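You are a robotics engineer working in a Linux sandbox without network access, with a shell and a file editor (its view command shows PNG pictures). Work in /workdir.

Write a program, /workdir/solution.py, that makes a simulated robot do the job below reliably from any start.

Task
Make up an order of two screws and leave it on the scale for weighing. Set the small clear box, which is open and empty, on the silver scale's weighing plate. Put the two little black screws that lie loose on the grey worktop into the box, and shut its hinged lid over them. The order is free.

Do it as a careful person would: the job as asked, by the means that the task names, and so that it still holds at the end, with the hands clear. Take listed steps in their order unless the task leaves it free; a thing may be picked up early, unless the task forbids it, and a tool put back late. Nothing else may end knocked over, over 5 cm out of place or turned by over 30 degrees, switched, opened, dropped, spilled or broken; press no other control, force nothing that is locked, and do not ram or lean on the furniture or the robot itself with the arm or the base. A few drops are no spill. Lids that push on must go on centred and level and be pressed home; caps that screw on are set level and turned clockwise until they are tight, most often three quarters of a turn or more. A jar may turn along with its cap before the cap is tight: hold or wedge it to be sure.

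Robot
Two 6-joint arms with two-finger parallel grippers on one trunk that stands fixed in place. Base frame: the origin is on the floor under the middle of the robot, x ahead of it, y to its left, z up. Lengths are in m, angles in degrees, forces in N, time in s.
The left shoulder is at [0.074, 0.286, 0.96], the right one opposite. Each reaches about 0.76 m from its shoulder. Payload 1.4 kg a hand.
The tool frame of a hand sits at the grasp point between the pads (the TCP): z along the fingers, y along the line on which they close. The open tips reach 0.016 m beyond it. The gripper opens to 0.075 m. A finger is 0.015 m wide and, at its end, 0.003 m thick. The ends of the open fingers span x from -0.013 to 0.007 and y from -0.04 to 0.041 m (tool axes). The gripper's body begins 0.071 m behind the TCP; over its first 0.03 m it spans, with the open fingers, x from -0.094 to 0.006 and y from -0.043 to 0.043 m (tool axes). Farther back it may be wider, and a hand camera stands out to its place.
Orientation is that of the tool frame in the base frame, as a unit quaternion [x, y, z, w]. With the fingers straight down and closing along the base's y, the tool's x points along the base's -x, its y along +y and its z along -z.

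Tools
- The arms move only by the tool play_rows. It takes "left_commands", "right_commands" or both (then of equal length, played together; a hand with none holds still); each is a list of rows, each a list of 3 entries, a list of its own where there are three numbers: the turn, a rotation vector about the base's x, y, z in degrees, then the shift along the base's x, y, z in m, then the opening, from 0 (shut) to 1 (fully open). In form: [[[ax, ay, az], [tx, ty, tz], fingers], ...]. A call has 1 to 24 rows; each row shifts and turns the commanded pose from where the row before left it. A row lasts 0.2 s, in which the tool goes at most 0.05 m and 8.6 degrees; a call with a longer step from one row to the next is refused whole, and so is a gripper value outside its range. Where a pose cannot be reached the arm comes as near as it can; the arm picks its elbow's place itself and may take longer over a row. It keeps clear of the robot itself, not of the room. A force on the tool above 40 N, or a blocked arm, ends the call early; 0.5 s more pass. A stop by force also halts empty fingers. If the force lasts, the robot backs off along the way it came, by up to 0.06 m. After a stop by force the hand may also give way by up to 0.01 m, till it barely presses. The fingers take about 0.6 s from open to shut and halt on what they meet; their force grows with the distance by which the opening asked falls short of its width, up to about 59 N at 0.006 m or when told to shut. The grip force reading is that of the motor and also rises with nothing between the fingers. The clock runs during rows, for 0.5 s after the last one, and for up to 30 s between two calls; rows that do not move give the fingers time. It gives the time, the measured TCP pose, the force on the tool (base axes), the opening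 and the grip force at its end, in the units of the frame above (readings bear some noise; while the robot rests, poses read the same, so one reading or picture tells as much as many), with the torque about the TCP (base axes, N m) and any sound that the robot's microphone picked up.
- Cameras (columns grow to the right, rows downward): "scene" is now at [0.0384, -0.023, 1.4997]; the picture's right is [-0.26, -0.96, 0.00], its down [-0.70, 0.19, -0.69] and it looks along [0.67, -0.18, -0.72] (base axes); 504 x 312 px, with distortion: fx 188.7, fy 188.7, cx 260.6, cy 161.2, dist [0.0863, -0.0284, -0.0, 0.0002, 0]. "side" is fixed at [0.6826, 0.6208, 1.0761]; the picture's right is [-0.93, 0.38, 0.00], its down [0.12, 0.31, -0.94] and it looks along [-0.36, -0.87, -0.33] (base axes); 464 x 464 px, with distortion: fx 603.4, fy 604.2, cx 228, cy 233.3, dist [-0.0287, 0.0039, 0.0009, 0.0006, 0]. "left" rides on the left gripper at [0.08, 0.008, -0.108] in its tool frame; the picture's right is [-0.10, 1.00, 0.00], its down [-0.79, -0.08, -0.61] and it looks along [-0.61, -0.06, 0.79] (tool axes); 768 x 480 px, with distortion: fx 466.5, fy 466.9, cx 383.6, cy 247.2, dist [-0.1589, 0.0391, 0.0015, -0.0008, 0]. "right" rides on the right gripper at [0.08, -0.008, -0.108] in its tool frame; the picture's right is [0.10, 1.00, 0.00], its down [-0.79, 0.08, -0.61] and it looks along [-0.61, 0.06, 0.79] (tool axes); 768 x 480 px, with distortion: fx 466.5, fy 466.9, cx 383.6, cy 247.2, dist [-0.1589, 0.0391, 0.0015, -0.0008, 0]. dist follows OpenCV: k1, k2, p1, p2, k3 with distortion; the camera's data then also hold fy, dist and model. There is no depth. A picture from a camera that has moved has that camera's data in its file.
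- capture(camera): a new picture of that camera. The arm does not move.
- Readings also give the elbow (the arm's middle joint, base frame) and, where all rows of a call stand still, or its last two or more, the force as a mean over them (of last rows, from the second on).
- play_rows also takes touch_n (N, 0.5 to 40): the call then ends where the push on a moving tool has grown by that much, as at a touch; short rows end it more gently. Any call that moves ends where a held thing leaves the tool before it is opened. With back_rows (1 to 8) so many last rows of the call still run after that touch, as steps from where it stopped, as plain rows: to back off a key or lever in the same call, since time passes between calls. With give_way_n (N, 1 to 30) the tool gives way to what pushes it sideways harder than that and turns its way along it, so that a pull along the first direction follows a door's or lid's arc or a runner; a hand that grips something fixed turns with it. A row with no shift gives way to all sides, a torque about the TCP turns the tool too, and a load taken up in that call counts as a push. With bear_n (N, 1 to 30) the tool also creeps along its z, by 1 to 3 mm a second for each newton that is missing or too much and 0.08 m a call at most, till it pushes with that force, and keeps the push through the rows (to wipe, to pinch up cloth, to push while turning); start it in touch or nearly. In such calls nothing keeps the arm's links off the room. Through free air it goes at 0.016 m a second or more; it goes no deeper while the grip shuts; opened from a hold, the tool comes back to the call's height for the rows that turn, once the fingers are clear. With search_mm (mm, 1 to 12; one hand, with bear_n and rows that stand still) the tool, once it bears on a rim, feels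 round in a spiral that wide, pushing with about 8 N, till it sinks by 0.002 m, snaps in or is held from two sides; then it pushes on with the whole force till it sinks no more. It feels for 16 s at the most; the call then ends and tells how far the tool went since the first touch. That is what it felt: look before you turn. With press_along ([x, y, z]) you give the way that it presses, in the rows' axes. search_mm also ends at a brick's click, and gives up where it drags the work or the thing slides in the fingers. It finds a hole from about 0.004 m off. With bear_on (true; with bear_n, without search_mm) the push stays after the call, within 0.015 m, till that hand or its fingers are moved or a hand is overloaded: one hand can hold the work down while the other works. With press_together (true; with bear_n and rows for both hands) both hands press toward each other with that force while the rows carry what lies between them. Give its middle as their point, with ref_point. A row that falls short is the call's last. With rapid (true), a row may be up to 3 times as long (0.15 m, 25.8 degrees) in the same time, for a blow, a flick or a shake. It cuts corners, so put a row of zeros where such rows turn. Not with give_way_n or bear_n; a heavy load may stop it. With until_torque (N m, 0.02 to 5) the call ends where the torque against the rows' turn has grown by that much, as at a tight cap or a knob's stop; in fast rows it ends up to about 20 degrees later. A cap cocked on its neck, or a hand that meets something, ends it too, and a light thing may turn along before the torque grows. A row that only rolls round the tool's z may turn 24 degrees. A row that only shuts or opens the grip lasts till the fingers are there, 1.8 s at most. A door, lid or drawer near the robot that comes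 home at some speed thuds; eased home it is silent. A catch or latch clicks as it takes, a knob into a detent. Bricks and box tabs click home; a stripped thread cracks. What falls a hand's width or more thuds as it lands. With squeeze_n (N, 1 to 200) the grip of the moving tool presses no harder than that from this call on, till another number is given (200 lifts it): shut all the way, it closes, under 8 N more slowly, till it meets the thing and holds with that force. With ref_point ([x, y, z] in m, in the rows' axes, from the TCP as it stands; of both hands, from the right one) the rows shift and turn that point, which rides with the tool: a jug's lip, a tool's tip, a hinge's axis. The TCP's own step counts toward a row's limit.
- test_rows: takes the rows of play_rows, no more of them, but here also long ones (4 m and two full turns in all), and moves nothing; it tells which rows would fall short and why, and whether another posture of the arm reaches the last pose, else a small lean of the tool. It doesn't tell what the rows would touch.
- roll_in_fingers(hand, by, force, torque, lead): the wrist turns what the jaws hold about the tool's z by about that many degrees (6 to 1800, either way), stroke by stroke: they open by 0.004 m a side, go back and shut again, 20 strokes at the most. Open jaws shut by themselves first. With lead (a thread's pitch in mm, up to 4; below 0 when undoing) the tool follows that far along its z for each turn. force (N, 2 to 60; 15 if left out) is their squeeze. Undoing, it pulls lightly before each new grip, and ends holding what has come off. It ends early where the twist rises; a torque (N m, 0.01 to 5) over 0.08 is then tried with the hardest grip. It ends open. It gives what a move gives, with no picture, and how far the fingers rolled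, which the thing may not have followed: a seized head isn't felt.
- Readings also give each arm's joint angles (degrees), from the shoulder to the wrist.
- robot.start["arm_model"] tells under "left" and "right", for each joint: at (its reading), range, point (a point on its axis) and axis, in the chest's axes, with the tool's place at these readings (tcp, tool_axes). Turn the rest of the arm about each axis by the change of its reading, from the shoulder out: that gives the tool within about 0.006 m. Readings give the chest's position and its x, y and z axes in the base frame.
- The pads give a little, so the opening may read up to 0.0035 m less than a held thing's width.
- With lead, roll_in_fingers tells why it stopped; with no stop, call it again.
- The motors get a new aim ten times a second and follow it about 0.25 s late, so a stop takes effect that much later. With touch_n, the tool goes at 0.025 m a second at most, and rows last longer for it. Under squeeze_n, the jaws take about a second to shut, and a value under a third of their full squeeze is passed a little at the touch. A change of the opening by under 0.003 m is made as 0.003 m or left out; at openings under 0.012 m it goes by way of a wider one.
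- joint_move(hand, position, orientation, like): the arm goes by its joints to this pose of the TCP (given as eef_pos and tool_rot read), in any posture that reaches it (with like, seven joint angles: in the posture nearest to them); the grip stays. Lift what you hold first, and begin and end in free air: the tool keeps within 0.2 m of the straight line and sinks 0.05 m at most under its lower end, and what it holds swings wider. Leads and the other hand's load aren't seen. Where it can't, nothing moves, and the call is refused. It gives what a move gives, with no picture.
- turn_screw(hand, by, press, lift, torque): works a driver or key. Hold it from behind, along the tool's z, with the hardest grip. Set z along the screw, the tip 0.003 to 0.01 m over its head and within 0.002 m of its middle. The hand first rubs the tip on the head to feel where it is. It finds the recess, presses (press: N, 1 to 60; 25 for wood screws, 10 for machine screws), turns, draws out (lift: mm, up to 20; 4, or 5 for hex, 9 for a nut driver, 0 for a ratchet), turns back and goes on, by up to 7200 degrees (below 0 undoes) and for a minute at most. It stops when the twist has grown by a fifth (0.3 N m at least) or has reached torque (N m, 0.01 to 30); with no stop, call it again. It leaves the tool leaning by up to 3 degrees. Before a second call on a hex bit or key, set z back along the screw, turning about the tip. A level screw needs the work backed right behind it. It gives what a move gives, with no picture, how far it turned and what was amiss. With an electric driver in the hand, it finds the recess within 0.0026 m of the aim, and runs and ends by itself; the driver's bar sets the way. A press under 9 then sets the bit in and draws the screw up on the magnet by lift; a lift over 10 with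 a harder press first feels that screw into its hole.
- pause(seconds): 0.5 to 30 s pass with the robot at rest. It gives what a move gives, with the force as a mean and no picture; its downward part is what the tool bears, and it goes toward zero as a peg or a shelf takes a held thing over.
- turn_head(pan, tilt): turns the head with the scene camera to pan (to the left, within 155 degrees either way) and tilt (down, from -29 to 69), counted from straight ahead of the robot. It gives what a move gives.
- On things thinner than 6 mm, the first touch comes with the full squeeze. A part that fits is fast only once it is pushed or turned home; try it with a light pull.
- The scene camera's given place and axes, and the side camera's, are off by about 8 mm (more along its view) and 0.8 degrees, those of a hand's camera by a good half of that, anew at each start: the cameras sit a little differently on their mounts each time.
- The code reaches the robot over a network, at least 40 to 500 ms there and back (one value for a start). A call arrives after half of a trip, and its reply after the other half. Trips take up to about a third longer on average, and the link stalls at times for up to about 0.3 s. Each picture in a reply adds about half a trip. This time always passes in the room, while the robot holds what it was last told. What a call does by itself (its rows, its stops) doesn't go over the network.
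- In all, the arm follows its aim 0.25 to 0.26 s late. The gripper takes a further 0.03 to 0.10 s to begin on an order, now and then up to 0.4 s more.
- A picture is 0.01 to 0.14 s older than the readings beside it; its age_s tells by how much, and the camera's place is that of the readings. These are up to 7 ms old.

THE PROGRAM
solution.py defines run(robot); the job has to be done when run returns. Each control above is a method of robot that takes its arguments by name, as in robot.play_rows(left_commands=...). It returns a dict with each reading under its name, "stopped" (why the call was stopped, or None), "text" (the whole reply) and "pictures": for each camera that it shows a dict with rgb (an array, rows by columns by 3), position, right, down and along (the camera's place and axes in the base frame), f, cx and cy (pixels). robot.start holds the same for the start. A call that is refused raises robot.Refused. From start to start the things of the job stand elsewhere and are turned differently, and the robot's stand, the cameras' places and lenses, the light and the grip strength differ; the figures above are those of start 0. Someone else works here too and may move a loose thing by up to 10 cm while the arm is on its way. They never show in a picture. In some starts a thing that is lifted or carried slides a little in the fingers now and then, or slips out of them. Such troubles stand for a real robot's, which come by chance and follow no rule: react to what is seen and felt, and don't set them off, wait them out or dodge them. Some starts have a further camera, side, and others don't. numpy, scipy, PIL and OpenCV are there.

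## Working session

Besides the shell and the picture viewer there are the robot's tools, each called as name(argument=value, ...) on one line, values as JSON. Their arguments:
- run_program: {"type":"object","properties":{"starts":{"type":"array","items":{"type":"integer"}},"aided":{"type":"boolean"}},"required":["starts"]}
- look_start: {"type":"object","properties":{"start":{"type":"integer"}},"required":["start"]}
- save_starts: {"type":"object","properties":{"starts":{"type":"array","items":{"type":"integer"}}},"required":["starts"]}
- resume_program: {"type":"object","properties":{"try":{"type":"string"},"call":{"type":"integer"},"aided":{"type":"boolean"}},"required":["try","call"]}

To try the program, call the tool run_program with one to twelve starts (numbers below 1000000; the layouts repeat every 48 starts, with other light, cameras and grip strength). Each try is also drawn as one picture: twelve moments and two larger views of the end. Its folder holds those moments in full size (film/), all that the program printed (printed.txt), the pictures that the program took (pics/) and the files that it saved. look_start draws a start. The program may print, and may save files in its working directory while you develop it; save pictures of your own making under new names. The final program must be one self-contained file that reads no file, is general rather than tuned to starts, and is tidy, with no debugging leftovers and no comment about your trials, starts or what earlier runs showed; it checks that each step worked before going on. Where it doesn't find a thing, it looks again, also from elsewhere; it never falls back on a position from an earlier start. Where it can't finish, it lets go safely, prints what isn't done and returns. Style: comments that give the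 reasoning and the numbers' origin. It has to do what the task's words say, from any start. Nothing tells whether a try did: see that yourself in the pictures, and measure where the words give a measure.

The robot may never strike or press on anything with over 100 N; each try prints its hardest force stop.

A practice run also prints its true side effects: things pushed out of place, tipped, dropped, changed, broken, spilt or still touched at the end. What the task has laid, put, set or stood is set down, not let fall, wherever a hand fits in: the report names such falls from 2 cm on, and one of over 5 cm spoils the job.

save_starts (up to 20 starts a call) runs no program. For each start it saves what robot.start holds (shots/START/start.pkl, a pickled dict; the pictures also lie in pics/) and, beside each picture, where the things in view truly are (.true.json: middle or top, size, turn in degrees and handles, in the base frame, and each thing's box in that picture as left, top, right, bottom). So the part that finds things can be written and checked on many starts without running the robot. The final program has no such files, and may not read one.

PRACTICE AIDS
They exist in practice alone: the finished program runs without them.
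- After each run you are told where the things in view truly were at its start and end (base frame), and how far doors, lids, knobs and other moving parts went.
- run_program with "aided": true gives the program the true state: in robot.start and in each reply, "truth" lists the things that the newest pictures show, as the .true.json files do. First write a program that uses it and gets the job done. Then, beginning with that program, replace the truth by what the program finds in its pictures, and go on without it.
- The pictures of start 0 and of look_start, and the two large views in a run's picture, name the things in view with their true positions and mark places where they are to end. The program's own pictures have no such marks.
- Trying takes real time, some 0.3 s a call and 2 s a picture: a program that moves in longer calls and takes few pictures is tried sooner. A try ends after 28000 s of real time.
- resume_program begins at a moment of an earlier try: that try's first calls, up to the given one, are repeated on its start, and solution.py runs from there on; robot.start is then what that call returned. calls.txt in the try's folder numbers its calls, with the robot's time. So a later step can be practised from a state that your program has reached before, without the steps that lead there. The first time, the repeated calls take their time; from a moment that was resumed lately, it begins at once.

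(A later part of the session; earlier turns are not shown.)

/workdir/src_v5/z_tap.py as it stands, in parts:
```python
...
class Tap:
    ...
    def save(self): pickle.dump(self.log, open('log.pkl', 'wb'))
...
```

View /tmp/m1.png

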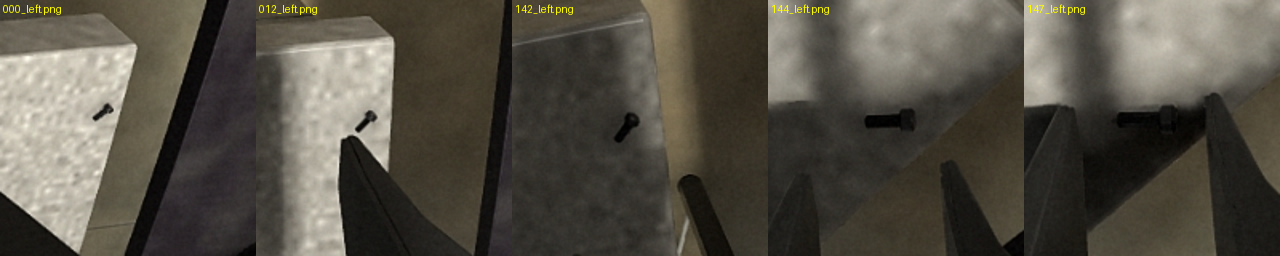

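View /tmp/m2.png

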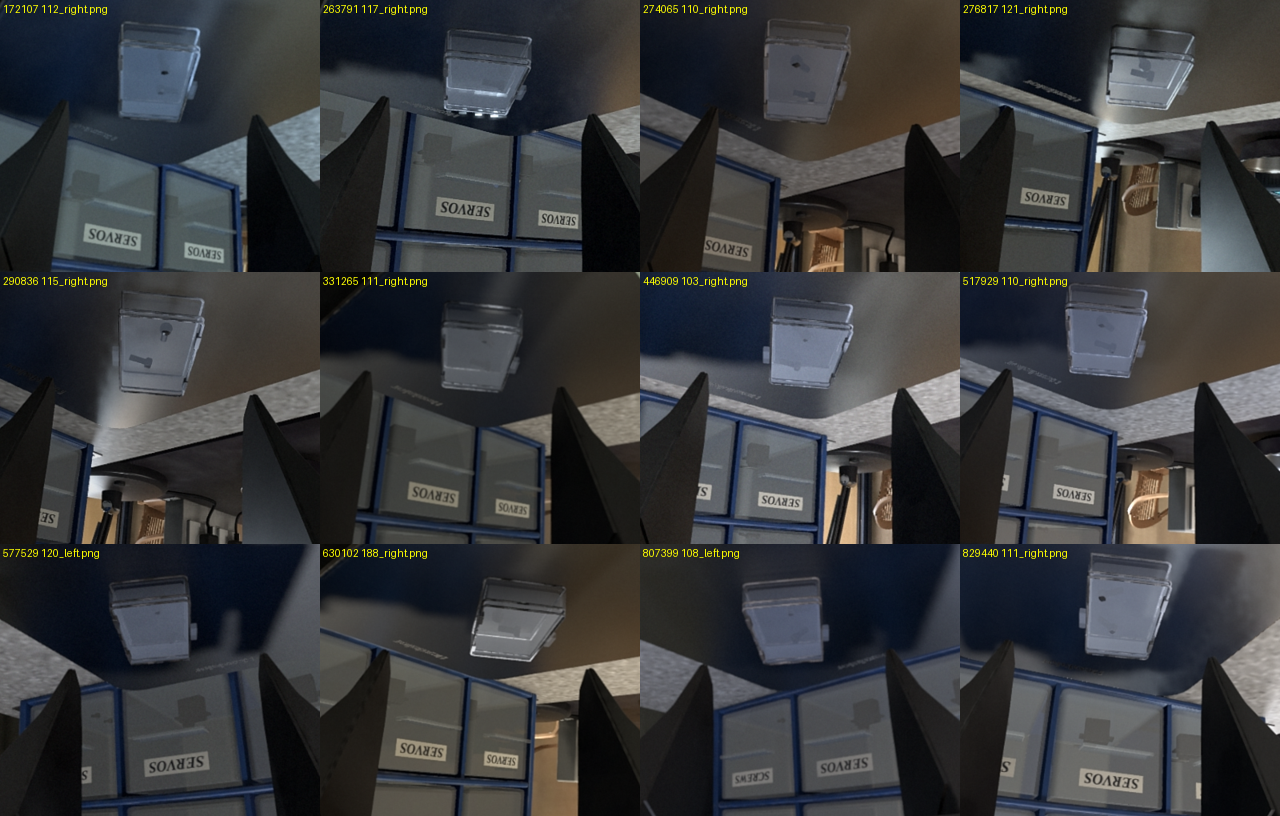

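```bash
cd /workdir && python3 - <<'E'
import numpy as np,glob,os
E={630102:((.556,.051,-140),(.566,.06),(.561,.056),(.552,.037)),517929:((.574,.033,-140),(.578,.042),(.581,.041),(.567,.027)),
446909:((.562,.054,30),(.578,.056),(.581,.058),(.55,.043)),331265:((.575,.035,-139),(.586,.06),(.583,.045),(.564,.031)),
577529:((.583,.044,162),(.595,.06),(.597,.05),(.565,.054)),274065:((.535,.028,-139),(.528,.036),(.544,.04),(.529,.021)),
172107:((.57,0,-146),(.581,.01),(.575,.012),(.559,-.004)),263791:((.59,.049,-151),(.594,.06),(.593,.058),(.574,.048)),
276817:((.576,.088,-137),(.578,.089),(.578,.089),(.568,.078)),807399:((.559,-.045,149),(.567,-.04),(.571,-.046),(.55,-.031)),
829440:((.51,.018,14),(.515,.01),(.499,.008),(.522,.014)),290836:((.469,.102,45),(.478,.088),(.481,.105),(.458,.096))}
for s,(b,p,*sc) in E.items():
    a=np.radians(b[2]); R=np.array([[np.cos(a),-np.sin(a)],[np.sin(a),np.cos(a)]]); c=np.array(b[:2])
    cor=np.array([[i*.0315,j*.0175] for i in(-1,1) for j in(-1,1)])@R.T+c-p
    pics=[os.path.basename(f)[:5] for f in sorted(glob.glob(f'runs/068_start{s}/pics/*.png')) if '/000' not in f]
    print(s,'pan margin mm %.0f'%((.07-abs(cor).max())*1e3),'screws in box axes',[np.round((np.array(x)-c)@R*1e3).astype(int).tolist() for x in sc],len(pics),''.join(x[4] for x in pics[6:]))
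E
```

```text
630102 pan margin mm 25 screws in box axes [[-7, -1], [12, 8]] 42 rrrrrrrrrrlrlrlrllrrlrllrllrlllllrrr
517929 pan margin mm 27 screws in box axes [[-11, -2], [9, 0]] 22 rrrrrrrrrrllllrr
446909 pan margin mm 18 screws in box axes [[18, -6], [-16, -4]] 20 rrrrrrrrllllrr
331265 pan margin mm 11 screws in box axes [[-13, -2], [11, -4]] 21 rrrrrrrrllllrrr
577529 pan margin mm 23 screws in box axes [[-11, -10], [20, -4]] 23 rrllllrrrrlllllll
274065 pan margin mm 28 screws in box axes [[-15, -3], [9, 1]] 21 rrrrrrrrrllllrr
172107 pan margin mm 23 screws in box axes [[-11, -7], [11, -3]] 21 rrrrrrrrrllllrr
263791 pan margin mm 28 screws in box axes [[-7, -6], [14, -7]] 23 rrrrrrrrrrrllllrr
276817 pan margin mm 33 screws in box axes [[-2, 1], [13, 2]] 23 rrrrrrrrlllllrrrr
807399 pan margin mm 26 screws in box axes [[-11, -5], [15, -7]] 20 rrrrrrrrllllll
829440 pan margin mm 30 screws in box axes [[-13, -7], [11, -7]] 21 rrrrllllrrrrrrr
290836 pan margin mm 21 screws in box axes [[11, -6], [-12, 4]] 22 lrrrrrrrrrllllrr
```

```bash
cd /workdir && cat > rows.py <<'E'
import glob,os,sys
from PIL import Image,ImageDraw
runs=sys.argv[1:]; N=9; rows=[]
for r in runs:
    fs=[f for f in sorted(glob.glob(f'runs/{r}/pics/*.png')) if '/000' not in f][6:-1]
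    for k in range(0,len(fs),N): rows.append((r,fs[k:k+N]))
W=Image.new('RGB',(176*N,140*len(rows)))
for j,(r,fs) in enumerate(rows):
    for i,f in enumerate(fs):
        im=Image.open(f).convert('RGB').crop((234,110,534,350)).point(lambda v:255*(v/255)**0.7).resize((176,140))
        ImageDraw.Draw(im).text((2,2),r[9:]+' '+os.path.basename(f)[:5],fill='yellow'); W.paste(im,(176*i,140*j))
W.save('/tmp/m1.png')
E
python3 rows.py 068_start517929 068_start577529 068_start263791 068_start276817 068_start290836; python3 -c "
import random;random.seed();print([random.randrange(1000,999999) for _ in range(12)])"; md5sum solution.py
```

```text
[331349, 960787, 810167, 34559, 53599, 172686, 481271, 979421, 226445, 116857, 943241, 527260]
6ef05fd8bb4d41b12ba573c186a03a4f  solution.py
```

View /tmp/m1.png

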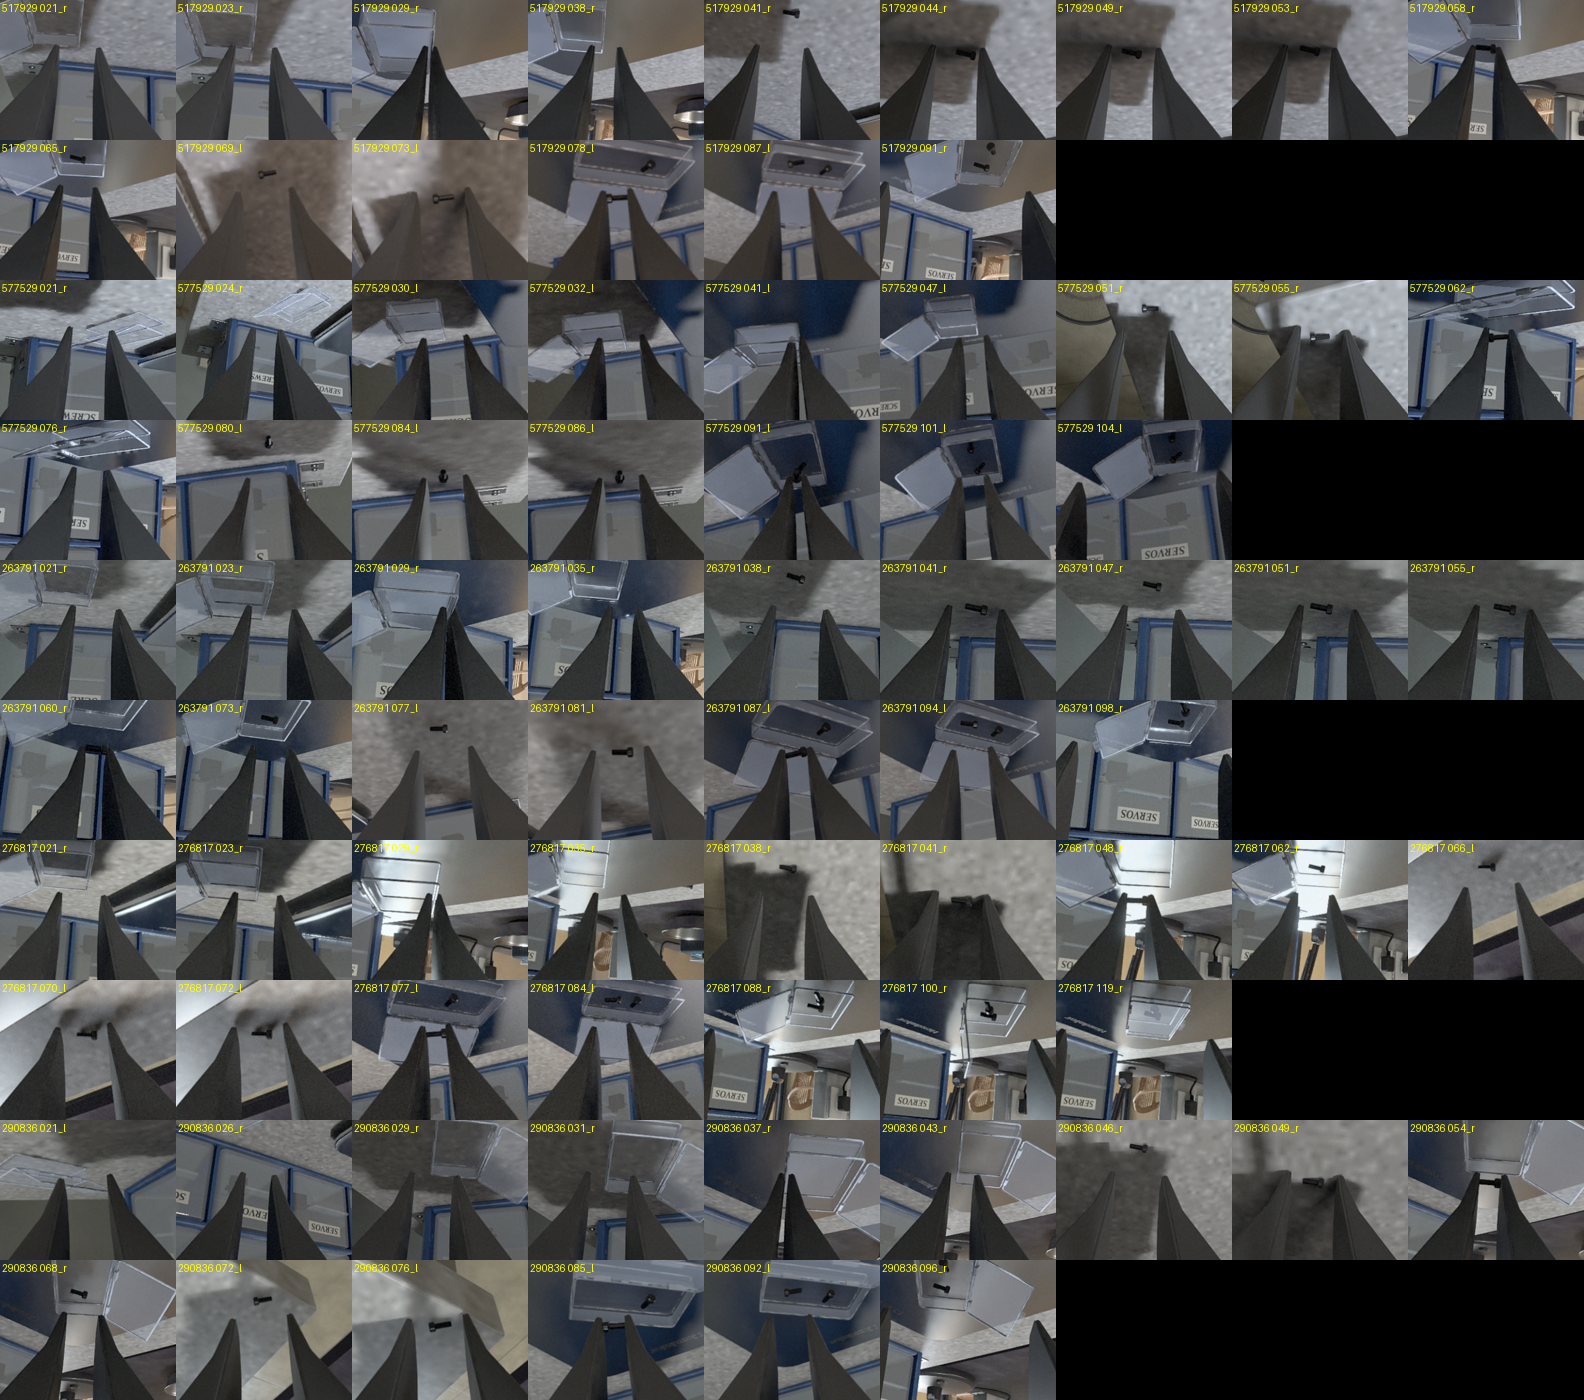

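run_program(starts=[331349,960787,810167,34559,53599,172686,481271,979421,226445,116857,943241,527260])

```text
start 331349: the program ran to its end; ended at 279 s after 146 calls; force stops 0; side effects: none; picture: runs/069_start331349/film.png
truly, at the start (base frame, m): clear screw box middle [0.58, -0.126, 0.785], turned 130.0 degrees; kitchen scale pan top [0.528, 0.079, 0.798], turned -90.0 degrees; motor screw middle [0.46, -0.05, 0.783], turned -42.0 degrees; screw box top [0.58, -0.126, 0.784], turned 130.0 degrees; motor screw middle [0.534, 0.198, 0.783], turned -138.0 degrees; screw box lid middle [0.555, -0.147, 0.8], turned to 150.0 degrees (shut 0.0, open 150.0); kitchen scale tare button middle [0.424, 0.024, 0.799], slid to -0.0 (shut 0.0, open 0.002); kitchen scale middle [0.51, 0.079, 0.789], turned -90.0 degrees; top drawer middle [0.561, 0.01, 0.668], slid to 0.0 (shut 0.0, open 0.365)
truly, at the end (base frame, m): clear screw box middle [0.531, 0.045, 0.803], turned 156.0 degrees; kitchen scale pan top [0.528, 0.079, 0.798], turned -90.0 degrees; motor screw middle [0.521, 0.054, 0.805], turned -116.0 degrees; screw box top [0.531, 0.045, 0.802], turned 156.0 degrees; motor screw middle [0.539, 0.043, 0.804], turned -91.0 degrees; screw box lid middle [0.531, 0.046, 0.81], turned to -0.0 degrees (shut 0.0, open 150.0); kitchen scale tare button middle [0.424, 0.024, 0.799], slid to -0.0 (shut 0.0, open 0.002); bench brush middle [0.3, 0.59, 0.764], turned -80.0 degrees; kitchen scale middle [0.51, 0.079, 0.789], turned -90.0 degrees; cell tester middle [0.45, 0.57, 0.765], turned -99.0 degrees; steel parts dish middle [0.595, 0.45, 0.767], turned -90.0 degrees
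truly, parts that move: screw box lid turns from 0 (shut) to 150 (open) degrees: 150 at the start, 0 to 150 on the way, -0 at the end; kitchen scale tare button slides from 0 (shut) to 2 (open) mm: -0 at the start, -0 to -0 on the way, -0 at the end; top drawer slides from 0 (shut) to 365 (open) mm: 0 at the start, 0 to 0 on the way, 0 at the end; top right parts cabinet drawer slides from 0 (shut) to 125 (open) mm: 0 at the start, 0 to 0 on the way, 0 at the end; middle right parts cabinet drawer slides from 0 (shut) to 125 (open) mm: 0 at the start, 0 to 0 on the way, 0 at the end; bottom right parts cabinet drawer slides from 0 (shut) to 125 (open) mm: 0 at the start, 0 to 0 on the way, 0 at the end; middle third parts cabinet drawer slides from 0 (shut) to 125 (open) mm: 0 at the start, 0 to 0 on the way, 0 at the end; top third parts cabinet drawer slides from 0 (shut) to 125 (open) mm: 0 at the start, 0 to 0 on the way, 0 at the end

start 960787: the program ran to its end; ended at 165 s after 102 calls; force stops 0; side effects: none; picture: runs/069_start960787/film.png
truly, at the start (base frame, m): clear screw box middle [0.555, -0.217, 0.785], turned 75.0 degrees; kitchen scale pan top [0.616, -0.04, 0.798], turned -90.0 degrees; motor screw middle [0.469, -0.219, 0.783], turned -10.0 degrees; screw box top [0.555, -0.217, 0.784], turned 75.0 degrees; motor screw middle [0.588, 0.154, 0.783], turned 45.0 degrees; screw box lid middle [0.524, -0.209, 0.8], turned to 150.0 degrees (shut 0.0, open 150.0); kitchen scale tare button middle [0.512, -0.095, 0.799], slid to -0.0 (shut 0.0, open 0.002); kitchen scale middle [0.598, -0.04, 0.789], turned -90.0 degrees
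truly, at the end (base frame, m): clear screw box middle [0.613, -0.02, 0.803], turned 20.0 degrees; kitchen scale pan top [0.616, -0.04, 0.798], turned -90.0 degrees; motor screw middle [0.627, -0.018, 0.805], turned -63.0 degrees; screw box top [0.613, -0.02, 0.802], turned 20.0 degrees; motor screw middle [0.598, -0.027, 0.805], turned 60.0 degrees; screw box lid middle [0.613, -0.02, 0.81], turned to -0.0 degrees (shut 0.0, open 150.0); bench brush middle [0.35, 0.54, 0.764], turned -80.0 degrees; kitchen scale tare button middle [0.512, -0.095, 0.799], slid to -0.0 (shut 0.0, open 0.002); cell tester middle [0.5, 0.52, 0.765], turned -99.0 degrees; battery tin middle [0.15, 0.62, 0.775], turned -90.0 degrees; steel parts dish middle [0.645, 0.4, 0.767], turned -90.0 degrees; kitchen scale middle [0.598, -0.04, 0.789], turned -90.0 degrees; battery pack middle [0.495, 0.62, 0.764], turned 13.0 degrees
truly, parts that move: screw box lid turns from 0 (shut) to 150 (open) degrees: 150 at the start, 0 to 150 on the way, -0 at the end; kitchen scale tare button slides from 0 (shut) to 2 (open) mm: -0 at the start, -0 to -0 on the way, -0 at the end; top drawer slides from 0 (shut) to 365 (open) mm: 0 at the start, 0 to 0 on the way, 0 at the end; middle right parts cabinet drawer slides from 0 (shut) to 125 (open) mm: 0 at the start, 0 to 0 on the way, 0 at the end; top right parts cabinet drawer slides from 0 (shut) to 125 (open) mm: 0 at the start, 0 to 0 on the way, 0 at the end; bottom right parts cabinet drawer slides from 0 (shut) to 125 (open) mm: 0 at the start, 0 to 0 on the way, 0 at the end; middle third parts cabinet drawer slides from 0 (shut) to 125 (open) mm: 0 at the start, 0 to 0 on the way, 0 at the end; top third parts cabinet drawer slides from 0 (shut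) to 125 (open) mm: 0 at the start, 0 to 0 on the way, 0 at the end

start 810167: the program ran to its end; ended at 138 s after 89 calls; force stops 0; side effects: none; picture: runs/069_start810167/film.png
truly, at the start (base frame, m): clear screw box middle [0.541, -0.142, 0.785], turned 160.0 degrees; kitchen scale pan top [0.528, 0.073, 0.798], turned -90.0 degrees; motor screw middle [0.413, -0.134, 0.783], turned -145.0 degrees; screw box top [0.541, -0.142, 0.784], turned 160.0 degrees; motor screw middle [0.381, 0.172, 0.783], turned 69.0 degrees; screw box lid middle [0.53, -0.173, 0.8], turned to 150.0 degrees (shut 0.0, open 150.0); kitchen scale tare button middle [0.424, 0.018, 0.799], slid to -0.0 (shut 0.0, open 0.002); kitchen scale middle [0.51, 0.073, 0.789], turned -90.0 degrees; top drawer middle [0.561, 0.01, 0.668], slid to 0.0 (shut 0.0, open 0.365)
truly, at the end (base frame, m): clear screw box middle [0.521, 0.059, 0.803], turned 153.0 degrees; kitchen scale pan top [0.528, 0.073, 0.798], turned -90.0 degrees; motor screw middle [0.53, 0.049, 0.804], turned -22.0 degrees; screw box top [0.521, 0.059, 0.802], turned 153.0 degrees; motor screw middle [0.509, 0.07, 0.804], turned 69.0 degrees; screw box lid middle [0.521, 0.059, 0.81], turned to -0.0 degrees (shut 0.0, open 150.0); kitchen scale tare button middle [0.424, 0.018, 0.799], slid to -0.0 (shut 0.0, open 0.002); bench brush middle [0.3, 0.59, 0.764], turned -80.0 degrees; kitchen scale middle [0.51, 0.073, 0.789], turned -90.0 degrees; cell tester middle [0.45, 0.57, 0.765], turned -99.0 degrees; steel parts dish middle [0.595, 0.45, 0.767], turned -90.0 degrees
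truly, parts that move: screw box lid turns from 0 (shut) to 150 (open) degrees: 150 at the start, 0 to 150 on the way, -0 at the end; kitchen scale tare button slides from 0 (shut) to 2 (open) mm: -0 at the start, -0 to -0 on the way, -0 at the end; top drawer slides from 0 (shut) to 365 (open) mm: 0 at the start, 0 to 0 on the way, 0 at the end; top right parts cabinet drawer slides from 0 (shut) to 125 (open) mm: 0 at the start, 0 to 0 on the way, 0 at the end; middle right parts cabinet drawer slides from 0 (shut) to 125 (open) mm: 0 at the start, 0 to 0 on the way, 0 at the end; bottom right parts cabinet drawer slides from 0 (shut) to 125 (open) mm: 0 at the start, 0 to 0 on the way, 0 at the end; middle third parts cabinet drawer slides from 0 (shut) to 125 (open) mm: 0 at the start, 0 to 0 on the way, 0 at the end; top third parts cabinet drawer slides from 0 (shut) to 125 (open) mm: 0 at the start, 0 to 0 on the way, 0 at the end

start 34559: the program ran to its end; ended at 134 s after 81 calls; force stops 0; side effects: none; picture: runs/069_start34559/film.png
truly, at the start (base frame, m): clear screw box middle [0.457, -0.151, 0.785], turned -174.0 degrees; kitchen scale pan top [0.478, 0.113, 0.798], turned -90.0 degrees; motor screw middle [0.328, -0.082, 0.783], turned 85.0 degrees; screw box top [0.457, -0.151, 0.784], turned -174.0 degrees; motor screw middle [0.402, 0.217, 0.783], turned -40.0 degrees; screw box lid middle [0.46, -0.183, 0.8], turned to 150.0 degrees (shut 0.0, open 150.0); kitchen scale tare button middle [0.374, 0.058, 0.799], slid to -0.0 (shut 0.0, open 0.002); kitchen scale middle [0.46, 0.113, 0.789], turned -90.0 degrees; top drawer middle [0.511, 0.06, 0.668], slid to 0.0 (shut 0.0, open 0.365); top third parts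 cabinet drawer middle [0.715, 0.011, 1.015], slid to 0.0 (shut 0.0, open 0.125); top second parts cabinet drawer middle [0.715, 0.108, 1.015], slid to 0.0 (shut 0.0, open 0.125); middle third parts cabinet drawer middle [0.715, 0.011, 0.917], slid to 0.0 (shut 0.0, open 0.125); middle second parts cabinet drawer middle [0.715, 0.108, 0.917], slid to 0.0 (shut 0.0, open 0.125)
truly, at the end (base frame, m): clear screw box middle [0.474, 0.099, 0.803], turned -141.0 degrees; kitchen scale pan top [0.478, 0.113, 0.798], turned -90.0 degrees; motor screw middle [0.483, 0.112, 0.805], turned 117.0 degrees; screw box top [0.474, 0.099, 0.802], turned -141.0 degrees; motor screw middle [0.471, 0.094, 0.804], turned -122.0 degrees; screw box lid middle [0.474, 0.099, 0.81], turned to -0.0 degrees (shut 0.0, open 150.0); kitchen scale middle [0.46, 0.113, 0.789], turned -90.0 degrees; kitchen scale tare button middle [0.374, 0.058, 0.799], slid to -0.0 (shut 0.0, open 0.002); cell tester middle [0.4, 0.62, 0.765], turned -99.0 degrees; motor screw middle [0.688, 0.205, 0.892], turned -70.0 degrees; bench brush middle [0.25, 0.64, 0.764], turned -80.0 degrees; aa battery middle [0.494, 0.6, 0.757], turned -70.0 degrees; top left parts cabinet drawer middle [0.715, 0.205, 1.015], slid to 0.0 (shut 0.0, open 0.125); middle left parts cabinet drawer middle [0.715, 0.205, 0.917], slid to 0.0 (shut 0.0, open 0.125); motor screw middle [0.713, 0.205, 0.892], turned -70.0 degrees; top drawer middle [0.511, 0.06, 0.668], slid to 0.0 (shut 0.0, open 0.365)
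truly, parts that move: screw box lid turns from 0 (shut) to 150 (open) degrees: 150 at the start, 0 to 150 on the way, -0 at the end; kitchen scale tare button slides from 0 (shut) to 2 (open) mm: -0 at the start, -0 to -0 on the way, -0 at the end; top drawer slides from 0 (shut) to 365 (open) mm: 0 at the start, 0 to 0 on the way, 0 at the end; top third parts cabinet drawer slides from 0 (shut) to 125 (open) mm: 0 at the start, 0 to 0 on the way, 0 at the end; top second parts cabinet drawer slides from 0 (shut) to 125 (open) mm: 0 at the start, 0 to 0 on the way, 0 at the end; middle third parts cabinet drawer slides from 0 (shut) to 125 (open) mm: 0 at the start, 0 to 0 on the way, 0 at the end; middle second parts cabinet drawer slides from 0 (shut) to 125 (open) mm: 0 at the start, 0 to 0 on the way, 0 at the end; top left parts cabinet drawer slides from 0 (shut) to 125 (open) mm: 0 at the start, 0 to 0 on the way, 0 at the end

start 53599: the program ran to its end; ended at 151 s after 98 calls; force stops 0; side effects: none; picture: runs/069_start53599/film.png
truly, at the start (base frame, m): clear screw box middle [0.566, -0.096, 0.785], turned 178.0 degrees; kitchen scale pan top [0.594, 0.06, 0.798], turned -90.0 degrees; motor screw middle [0.619, -0.123, 0.783], turned -99.0 degrees; screw box top [0.566, -0.096, 0.784], turned 178.0 degrees; motor screw middle [0.587, 0.247, 0.783], turned -101.0 degrees; screw box lid middle [0.565, -0.128, 0.8], turned to 150.0 degrees (shut 0.0, open 150.0); kitchen scale tare button middle [0.49, 0.005, 0.799], slid to -0.0 (shut 0.0, open 0.002); kitchen scale middle [0.576, 0.06, 0.789], turned -90.0 degrees; top drawer middle [0.561, 0.06, 0.668], slid to 0.0 (shut 0.0, open 0.365)
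truly, at the end (base frame, m): clear screw box middle [0.59, 0.052, 0.803], turned -134.0 degrees; kitchen scale pan top [0.594, 0.06, 0.798], turned -90.0 degrees; motor screw middle [0.591, 0.061, 0.805], turned -60.0 degrees; screw box top [0.59, 0.052, 0.802], turned -134.0 degrees; motor screw middle [0.575, 0.049, 0.805], turned -125.0 degrees; screw box lid middle [0.59, 0.052, 0.81], turned to -0.0 degrees (shut 0.0, open 150.0); kitchen scale tare button middle [0.49, 0.005, 0.799], slid to -0.0 (shut 0.0, open 0.002); bench brush middle [0.3, 0.64, 0.764], turned -80.0 degrees; cell tester middle [0.45, 0.62, 0.765], turned -99.0 degrees; kitchen scale middle [0.576, 0.06, 0.789], turned -90.0 degrees; steel parts dish middle [0.595, 0.5, 0.767], turned -90.0 degrees; aa battery middle [0.544, 0.6, 0.757], turned -70.0 degrees
truly, parts that move: screw box lid turns from 0 (shut) to 150 (open) degrees: 150 at the start, 0 to 150 on the way, -0 at the end; kitchen scale tare button slides from 0 (shut) to 2 (open) mm: -0 at the start, -0 to -0 on the way, -0 at the end; top drawer slides from 0 (shut) to 365 (open) mm: 0 at the start, 0 to 0 on the way, 0 at the end; top right parts cabinet drawer slides from 0 (shut) to 125 (open) mm: 0 at the start, 0 to 0 on the way, 0 at the end; middle right parts cabinet drawer slides from 0 (shut) to 125 (open) mm: 0 at the start, 0 to 0 on the way, 0 at the end; bottom right parts cabinet drawer slides from 0 (shut) to 125 (open) mm: 0 at the start, 0 to 0 on the way, 0 at the end; middle third parts cabinet drawer slides from 0 (shut) to 125 (open) mm: 0 at the start, 0 to 0 on the way, 0 at the end; top third parts cabinet drawer slides from 0 (shut) to 125 (open) mm: 0 at the start, 0 to 0 on the way, 0 at the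 end

start 172686: the program ran to its end; ended at 153 s after 86 calls; force stops 0; side effects: none; picture: runs/069_start172686/film.png
truly, at the start (base frame, m): clear screw box middle [0.53, -0.071, 0.785], turned -141.0 degrees; kitchen scale pan top [0.498, 0.06, 0.798], turned -90.0 degrees; motor screw middle [0.461, -0.18, 0.783], turned 49.0 degrees; screw box top [0.53, -0.071, 0.784], turned -141.0 degrees; motor screw middle [0.526, 0.291, 0.783], turned -47.0 degrees; screw box lid middle [0.55, -0.096, 0.8], turned to 150.0 degrees (shut 0.0, open 150.0); kitchen scale tare button middle [0.394, 0.005, 0.799], slid to -0.0 (shut 0.0, open 0.002); kitchen scale middle [0.48, 0.06, 0.789], turned -90.0 degrees; top drawer middle [0.561, 0.06, 0.668], slid to 0.0 (shut 0.0, open 0.365)
truly, at the end (base frame, m): clear screw box middle [0.508, 0.048, 0.803], turned -136.0 degrees; kitchen scale pan top [0.498, 0.06, 0.798], turned -90.0 degrees; motor screw middle [0.509, 0.06, 0.804], turned 121.0 degrees; screw box top [0.508, 0.048, 0.802], turned -136.0 degrees; motor screw middle [0.506, 0.036, 0.804], turned -131.0 degrees; screw box lid middle [0.508, 0.048, 0.81], turned to -0.0 degrees (shut 0.0, open 150.0); kitchen scale tare button middle [0.394, 0.005, 0.799], slid to -0.0 (shut 0.0, open 0.002); kitchen scale middle [0.48, 0.06, 0.789], turned -90.0 degrees; test button middle [0.463, 0.593, 0.771], slid to -0.0 (shut 0.0, open 0.003); bench brush middle [0.3, 0.64, 0.764], turned -80.0 degrees; cell tester middle [0.45, 0.62, 0.765], turned -99.0 degrees; steel parts dish middle [0.595, 0.5, 0.767], turned -90.0 degrees; aa battery middle [0.544, 0.6, 0.757], turned -70.0 degrees
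truly, parts that move: screw box lid turns from 0 (shut) to 150 (open) degrees: 150 at the start, 0 to 150 on the way, -0 at the end; kitchen scale tare button slides from 0 (shut) to 2 (open) mm: -0 at the start, -0 to -0 on the way, -0 at the end; top drawer slides from 0 (shut) to 365 (open) mm: 0 at the start, 0 to 0 on the way, 0 at the end; test button slides from 0 (shut) to 3 (open) mm: -0 at the start, -0 to -0 on the way, -0 at the end; top right parts cabinet drawer slides from 0 (shut) to 125 (open) mm: 0 at the start, 0 to 0 on the way, 0 at the end; middle right parts cabinet drawer slides from 0 (shut) to 125 (open) mm: 0 at the start, 0 to 0 on the way, 0 at the end; bottom right parts cabinet drawer slides from 0 (shut) to 125 (open) mm: 0 at the start, 0 to 0 on the way, 0 at the end; middle third parts cabinet drawer slides from 0 (shut) to 125 (open) mm: 0 at the start, 0 to 0 on the way, 0 at the end

start 481271: the program ran to its end; ended at 111 s after 80 calls; force stops 0; side effects: none; picture: runs/069_start481271/film.png
truly, at the start (base frame, m): clear screw box middle [0.541, -0.142, 0.785], turned 160.0 degrees; kitchen scale pan top [0.528, 0.073, 0.798], turned -90.0 degrees; motor screw middle [0.413, -0.134, 0.783], turned -145.0 degrees; screw box top [0.541, -0.142, 0.784], turned 160.0 degrees; motor screw middle [0.381, 0.172, 0.783], turned 69.0 degrees; screw box lid middle [0.53, -0.173, 0.8], turned to 150.0 degrees (shut 0.0, open 150.0); kitchen scale tare button middle [0.424, 0.018, 0.799], slid to -0.0 (shut 0.0, open 0.002); kitchen scale middle [0.51, 0.073, 0.789], turned -90.0 degrees; top drawer middle [0.561, 0.01, 0.668], slid to 0.0 (shut 0.0, open 0.365); motor screw middle [0.738, 0.155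, 0.892], turned -70.0 degrees
truly, at the end (base frame, m): clear screw box middle [0.521, 0.056, 0.803], turned 150.0 degrees; kitchen scale pan top [0.528, 0.073, 0.798], turned -90.0 degrees; motor screw middle [0.528, 0.046, 0.804], turned -41.0 degrees; screw box top [0.521, 0.056, 0.802], turned 150.0 degrees; motor screw middle [0.51, 0.065, 0.805], turned 65.0 degrees; screw box lid middle [0.521, 0.056, 0.81], turned to -0.0 degrees (shut 0.0, open 150.0); kitchen scale tare button middle [0.424, 0.018, 0.799], slid to -0.0 (shut 0.0, open 0.002); bench brush middle [0.3, 0.59, 0.764], turned -80.0 degrees; kitchen scale middle [0.51, 0.073, 0.789], turned -90.0 degrees; test button middle [0.463, 0.543, 0.771], slid to -0.0 (shut 0.0, open 0.003); cell tester middle [0.45, 0.57, 0.765], turned -99.0 degrees; steel parts dish middle [0.595, 0.45, 0.767], turned -90.0 degrees; aa battery middle [0.544, 0.55, 0.757], turned -70.0 degrees
truly, parts that move: screw box lid turns from 0 (shut) to 150 (open) degrees: 150 at the start, 0 to 150 on the way, -0 at the end; kitchen scale tare button slides from 0 (shut) to 2 (open) mm: -0 at the start, -0 to -0 on the way, -0 at the end; top drawer slides from 0 (shut) to 365 (open) mm: 0 at the start, 0 to 0 on the way, 0 at the end; test button slides from 0 (shut) to 3 (open) mm: -0 at the start, -0 to -0 on the way, -0 at the end; top right parts cabinet drawer slides from 0 (shut) to 125 (open) mm: 0 at the start, 0 to 0 on the way, 0 at the end; middle right parts cabinet drawer slides from 0 (shut) to 125 (open) mm: 0 at the start, 0 to 0 on the way, 0 at the end; bottom right parts cabinet drawer slides from 0 (shut) to 125 (open) mm: 0 at the start, 0 to 0 on the way, 0 at the end; middle third parts cabinet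 drawer slides from 0 (shut) to 125 (open) mm: 0 at the start, 0 to 0 on the way, 0 at the end

start 979421: the program ran to its end; ended at 155 s after 88 calls; force stops 0; side effects: none; picture: runs/069_start979421/film.png
truly, at the start (base frame, m): clear screw box middle [0.607, -0.065, 0.785], turned 5.0 degrees; kitchen scale pan top [0.578, 0.056, 0.798], turned -90.0 degrees; motor screw middle [0.453, -0.207, 0.783], turned -19.0 degrees; screw box top [0.607, -0.065, 0.784], turned 5.0 degrees; motor screw middle [0.47, 0.215, 0.783], turned -47.0 degrees; screw box lid middle [0.604, -0.033, 0.8], turned to 150.0 degrees (shut 0.0, open 150.0); kitchen scale tare button middle [0.474, 0.001, 0.799], slid to -0.0 (shut 0.0, open 0.002); kitchen scale middle [0.56, 0.056, 0.789], turned -90.0 degrees
truly, at the end (base frame, m): clear screw box middle [0.558, 0.061, 0.803], turned 30.0 degrees; kitchen scale pan top [0.578, 0.056, 0.798], turned -90.0 degrees; motor screw middle [0.573, 0.06, 0.805], turned -56.0 degrees; screw box top [0.558, 0.061, 0.802], turned 30.0 degrees; motor screw middle [0.55, 0.049, 0.805], turned 53.0 degrees; screw box lid middle [0.559, 0.061, 0.81], turned to 0.0 degrees (shut 0.0, open 150.0); bench brush middle [0.35, 0.59, 0.764], turned -80.0 degrees; sprung minus contact middle [0.468, 0.549, 0.776], slid to -0.0 (shut 0.0, open 0.005); test button middle [0.513, 0.543, 0.771], slid to -0.0 (shut 0.0, open 0.003); kitchen scale tare button middle [0.474, 0.001, 0.799], slid to -0.0 (shut 0.0, open 0.002); cell tester middle [0.5, 0.57, 0.765], turned -99.0 degrees; kitchen scale middle [0.56, 0.056, 0.789], turned -90.0 degrees; steel parts dish middle [0.645, 0.45, 0.767], turned -90.0 degrees
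truly, parts that move: screw box lid turns from 0 (shut) to 150 (open) degrees: 150 at the start, 0 to 150 on the way, 0 at the end; kitchen scale tare button slides from 0 (shut) to 2 (open) mm: -0 at the start, -0 to -0 on the way, -0 at the end; sprung minus contact slides from 0 (shut) to 5 (open) mm: -0 at the start, -0 to -0 on the way, -0 at the end; test button slides from 0 (shut) to 3 (open) mm: -0 at the start, -0 to -0 on the way, -0 at the end; top drawer slides from 0 (shut) to 365 (open) mm: 0 at the start, 0 to 0 on the way, 0 at the end; middle right parts cabinet drawer slides from 0 (shut) to 125 (open) mm: 0 at the start, 0 to 0 on the way, 0 at the end; top right parts cabinet drawer slides from 0 (shut) to 125 (open) mm: 0 at the start, 0 to 0 on the way, 0 at the end; bottom right parts cabinet drawer slides from 0 (shut) to 125 (open) mm: 0 at the start, 0 to 0 on the way, 0 at the end

start 226445: the program ran to its end; ended at 155 s after 94 calls; force stops 0; side effects: none; picture: runs/069_start226445/film.png
truly, at the start (base frame, m): clear screw box middle [0.607, -0.065, 0.785], turned 5.0 degrees; kitchen scale pan top [0.578, 0.056, 0.798], turned -90.0 degrees; motor screw middle [0.453, -0.207, 0.783], turned -19.0 degrees; screw box top [0.607, -0.065, 0.784], turned 5.0 degrees; motor screw middle [0.47, 0.215, 0.783], turned -47.0 degrees; screw box lid middle [0.604, -0.033, 0.8], turned to 150.0 degrees (shut 0.0, open 150.0); kitchen scale tare button middle [0.474, 0.001, 0.799], slid to -0.0 (shut 0.0, open 0.002); kitchen scale middle [0.56, 0.056, 0.789], turned -90.0 degrees
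truly, at the end (base frame, m): clear screw box middle [0.561, 0.059, 0.803], turned 32.0 degrees; kitchen scale pan top [0.578, 0.056, 0.798], turned -90.0 degrees; motor screw middle [0.576, 0.062, 0.805], turned -62.0 degrees; screw box top [0.561, 0.059, 0.802], turned 32.0 degrees; motor screw middle [0.551, 0.048, 0.805], turned -115.0 degrees; screw box lid middle [0.562, 0.059, 0.81], turned to -0.0 degrees (shut 0.0, open 150.0); bench brush middle [0.35, 0.59, 0.764], turned -80.0 degrees; sprung minus contact middle [0.468, 0.549, 0.776], slid to -0.0 (shut 0.0, open 0.005); test button middle [0.513, 0.543, 0.771], slid to -0.0 (shut 0.0, open 0.003); kitchen scale tare button middle [0.474, 0.001, 0.799], slid to -0.0 (shut 0.0, open 0.002); cell tester middle [0.5, 0.57, 0.765], turned -99.0 degrees; kitchen scale middle [0.56, 0.056, 0.789], turned -90.0 degrees; steel parts dish middle [0.645, 0.45, 0.767], turned -90.0 degrees; battery tin middle [0.15, 0.67, 0.775], turned -90.0 degrees
truly, parts that move: screw box lid turns from 0 (shut) to 150 (open) degrees: 150 at the start, 0 to 150 on the way, -0 at the end; kitchen scale tare button slides from 0 (shut) to 2 (open) mm: -0 at the start, -0 to -0 on the way, -0 at the end; sprung minus contact slides from 0 (shut) to 5 (open) mm: -0 at the start, -0 to -0 on the way, -0 at the end; test button slides from 0 (shut) to 3 (open) mm: -0 at the start, -0 to -0 on the way, -0 at the end; top drawer slides from 0 (shut) to 365 (open) mm: 0 at the start, 0 to 0 on the way, 0 at the end; middle right parts cabinet drawer slides from 0 (shut) to 125 (open) mm: 0 at the start, 0 to 0 on the way, 0 at the end; top right parts cabinet drawer slides from 0 (shut) to 125 (open) mm: 0 at the start, 0 to 0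 on the way, 0 at the end; bottom right parts cabinet drawer slides from 0 (shut) to 125 (open) mm: 0 at the start, 0 to 0 on the way, 0 at the end

start 116857: the program ran to its end; ended at 193 s after 112 calls; force stops 0; side effects: none; picture: runs/069_start116857/film.png
truly, at the start (base frame, m): clear screw box middle [0.539, -0.228, 0.785], turned 168.0 degrees; kitchen scale pan top [0.478, -0.079, 0.798], turned -90.0 degrees; motor screw middle [0.354, -0.259, 0.783], turned -172.0 degrees; screw box top [0.539, -0.228, 0.784], turned 168.0 degrees; motor screw middle [0.496, 0.122, 0.783], turned -59.0 degrees; screw box lid middle [0.532, -0.26, 0.8], turned to 150.0 degrees (shut 0.0, open 150.0); kitchen scale tare button middle [0.374, -0.134, 0.799], slid to -0.0 (shut 0.0, open 0.002); kitchen scale middle [0.46, -0.079, 0.789], turned -90.0 degrees; top drawer middle [0.511, -0.04, 0.668], slid to 0.0 (shut 0.0, open 0.365); motor screw middle [0.688, 0.105, 0.892], turned -70.0 degrees; top second parts cabinet drawer middle [0.715, 0.009, 1.015], slid to 0.0 (shut 0.0, open 0.125)
truly, at the end (base frame, m): clear screw box middle [0.486, -0.094, 0.803], turned -149.0 degrees; kitchen scale pan top [0.478, -0.079, 0.798], turned -90.0 degrees; motor screw middle [0.492, -0.082, 0.804], turned 118.0 degrees; screw box top [0.486, -0.094, 0.802], turned -149.0 degrees; motor screw middle [0.472, -0.098, 0.804], turned -132.0 degrees; screw box lid middle [0.486, -0.093, 0.81], turned to -0.0 degrees (shut 0.0, open 150.0); kitchen scale tare button middle [0.374, -0.134, 0.799], slid to -0.0 (shut 0.0, open 0.002); bench brush middle [0.25, 0.54, 0.764], turned -80.0 degrees; kitchen scale middle [0.46, -0.079, 0.789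], turned -90.0 degrees; cell tester middle [0.4, 0.52, 0.765], turned -99.0 degrees; steel parts dish middle [0.545, 0.4, 0.767], turned -90.0 degrees; battery pack middle [0.395, 0.62, 0.764], turned 13.0 degrees; aa battery middle [0.522, 0.538, 0.757], turned 8.0 degrees; aa battery middle [0.5, 0.566, 0.757], turned -18.0 degrees; top right parts cabinet drawer middle [0.715, -0.185, 1.015], slid to 0.0 (shut 0.0, open 0.125); middle right parts cabinet drawer middle [0.715, -0.185, 0.917], slid to 0.0 (shut 0.0, open 0.125)
truly, parts that move: screw box lid turns from 0 (shut) to 150 (open) degrees: 150 at the start, 0 to 150 on the way, -0 at the end; kitchen scale tare button slides from 0 (shut) to 2 (open) mm: -0 at the start, -0 to -0 on the way, -0 at the end; top drawer slides from 0 (shut) to 365 (open) mm: 0 at the start, 0 to 0 on the way, 0 at the end; top second parts cabinet drawer slides from 0 (shut) to 125 (open) mm: 0 at the start, 0 to 0 on the way, 0 at the end; top right parts cabinet drawer slides from 0 (shut) to 125 (open) mm: 0 at the start, 0 to 0 on the way, 0 at the end; middle right parts cabinet drawer slides from 0 (shut) to 125 (open) mm: 0 at the start, 0 to 0 on the way, 0 at the end; top third parts cabinet drawer slides from 0 (shut) to 125 (open) mm: 0 at the start, 0 to 0 on the way, 0 at the end; middle third parts cabinet drawer slides from 0 (shut) to 125 (open) mm: 0 at the start, 0 to 0 on the way, 0 at the end

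start 943241: the program ran to its end; ended at 176 s after 95 calls; force stops 0; side effects: none; picture: runs/069_start943241/film.png
truly, at the start (base frame, m): clear screw box middle [0.584, -0.135, 0.785], turned -162.0 degrees; kitchen scale pan top [0.595, 0.06, 0.798], turned -90.0 degrees; motor screw middle [0.397, -0.161, 0.783], turned 75.0 degrees; screw box top [0.584, -0.135, 0.784], turned -162.0 degrees; motor screw middle [0.632, 0.248, 0.783], turned 170.0 degrees; screw box lid middle [0.594, -0.166, 0.8], turned to 150.0 degrees (shut 0.0, open 150.0); kitchen scale tare button middle [0.491, 0.005, 0.799], slid to -0.0 (shut 0.0, open 0.002); kitchen scale middle [0.577, 0.06, 0.789], turned -90.0 degrees; top drawer middle [0.561, 0.06, 0.668], slid to 0.0 (shut 0.0, open 0.365)
truly, at the end (base frame, m): clear screw box middle [0.586, 0.036, 0.803], turned -139.0 degrees; kitchen scale pan top [0.595, 0.06, 0.798], turned -90.0 degrees; motor screw middle [0.594, 0.054, 0.805], turned 133.0 degrees; screw box top [0.586, 0.036, 0.802], turned -139.0 degrees; motor screw middle [0.57, 0.033, 0.805], turned 161.0 degrees; screw box lid middle [0.586, 0.036, 0.81], turned to -0.0 degrees (shut 0.0, open 150.0); kitchen scale tare button middle [0.491, 0.005, 0.799], slid to -0.0 (shut 0.0, open 0.002); kitchen scale middle [0.577, 0.06, 0.789], turned -90.0 degrees; bench brush middle [0.3, 0.64, 0.764], turned -80.0 degrees; cell tester middle [0.45, 0.62, 0.765], turned -99.0 degrees; steel parts dish middle [0.595, 0.5, 0.767], turned -90.0 degrees
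truly, parts that move: screw box lid turns from 0 (shut) to 150 (open) degrees: 150 at the start, 0 to 150 on the way, -0 at the end; kitchen scale tare button slides from 0 (shut) to 2 (open) mm: -0 at the start, -0 to -0 on the way, -0 at the end; top drawer slides from 0 (shut) to 365 (open) mm: 0 at the start, 0 to 0 on the way, 0 at the end; top right parts cabinet drawer slides from 0 (shut) to 125 (open) mm: 0 at the start, 0 to 0 on the way, 0 at the end; middle right parts cabinet drawer slides from 0 (shut) to 125 (open) mm: 0 at the start, 0 to 0 on the way, 0 at the end; bottom right parts cabinet drawer slides from 0 (shut) to 125 (open) mm: 0 at the start, 0 to 0 on the way, 0 at the end; middle third parts cabinet drawer slides from 0 (shut) to 125 (open) mm: 0 at the start, 0 to 0 on the way, 0 at the end; top third parts cabinet drawer slides from 0 (shut) to 125 (open) mm: 0 at the start, 0 to 0 on the way, 0 at the end

start 527260: the program ran to its end; ended at 152 s after 85 calls; force stops 0; side effects: none; picture: runs/069_start527260/film.png
truly, at the start (base frame, m): clear screw box middle [0.571, -0.139, 0.785], turned -135.0 degrees; kitchen scale pan top [0.528, 0.048, 0.798], turned -90.0 degrees; motor screw middle [0.519, -0.181, 0.783], turned 102.0 degrees; screw box top [0.571, -0.139, 0.784], turned -135.0 degrees; screw box lid middle [0.594, -0.162, 0.8], turned to 150.0 degrees (shut 0.0, open 150.0); kitchen scale tare button middle [0.424, -0.007, 0.799], slid to -0.0 (shut 0.0, open 0.002); kitchen scale middle [0.51, 0.048, 0.789], turned -90.0 degrees; top drawer middle [0.561, 0.01, 0.668], slid to 0.0 (shut 0.0, open 0.365); top right parts cabinet drawer middle [0.765, -0.136, 1.015], slid to 0.0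 (shut 0.0, open 0.125); middle right parts cabinet drawer middle [0.765, -0.136, 0.917], slid to 0.0 (shut 0.0, open 0.125)
truly, at the end (base frame, m): clear screw box middle [0.54, 0.038, 0.803], turned -139.0 degrees; kitchen scale pan top [0.528, 0.048, 0.798], turned -90.0 degrees; motor screw middle [0.545, 0.047, 0.804], turned 133.0 degrees; screw box top [0.54, 0.038, 0.802], turned -139.0 degrees; motor screw middle [0.531, 0.03, 0.805], turned -125.0 degrees; screw box lid middle [0.54, 0.038, 0.81], turned to -0.0 degrees (shut 0.0, open 150.0); sprung minus contact middle [0.418, 0.549, 0.776], slid to -0.0 (shut 0.0, open 0.005); bench brush middle [0.3, 0.59, 0.764], turned -80.0 degrees; kitchen scale tare button middle [0.424, -0.007, 0.799], slid to -0.0 (shut 0.0, open 0.002); test button middle [0.463, 0.543, 0.771], slid to -0.0 (shut 0.0, open 0.003); cell tester middle [0.45, 0.57, 0.765], turned -99.0 degrees; kitchen scale middle [0.51, 0.048, 0.789], turned -90.0 degrees; steel parts dish middle [0.595, 0.45, 0.767], turned -90.0 degrees
truly, parts that move: screw box lid turns from 0 (shut) to 150 (open) degrees: 150 at the start, 0 to 150 on the way, -0 at the end; kitchen scale tare button slides from 0 (shut) to 2 (open) mm: -0 at the start, -0 to -0 on the way, -0 at the end; top drawer slides from 0 (shut) to 365 (open) mm: 0 at the start, 0 to 0 on the way, 0 at the end; top right parts cabinet drawer slides from 0 (shut) to 125 (open) mm: 0 at the start, 0 to 0 on the way, 0 at the end; middle right parts cabinet drawer slides from 0 (shut) to 125 (open) mm: 0 at the start, 0 to 0 on the way, 0 at the end; sprung minus contact slides from 0 (shut) to 5 (open) mm: -0 at the start, -0 to -0 on the way, -0 at the end; test button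 slides from 0 (shut) to 3 (open) mm: -0 at the start, -0 to -0 on the way, -0 at the end; bottom right parts cabinet drawer slides from 0 (shut) to 125 (open) mm: 0 at the start, 0 to 0 on the way, 0 at the end
```

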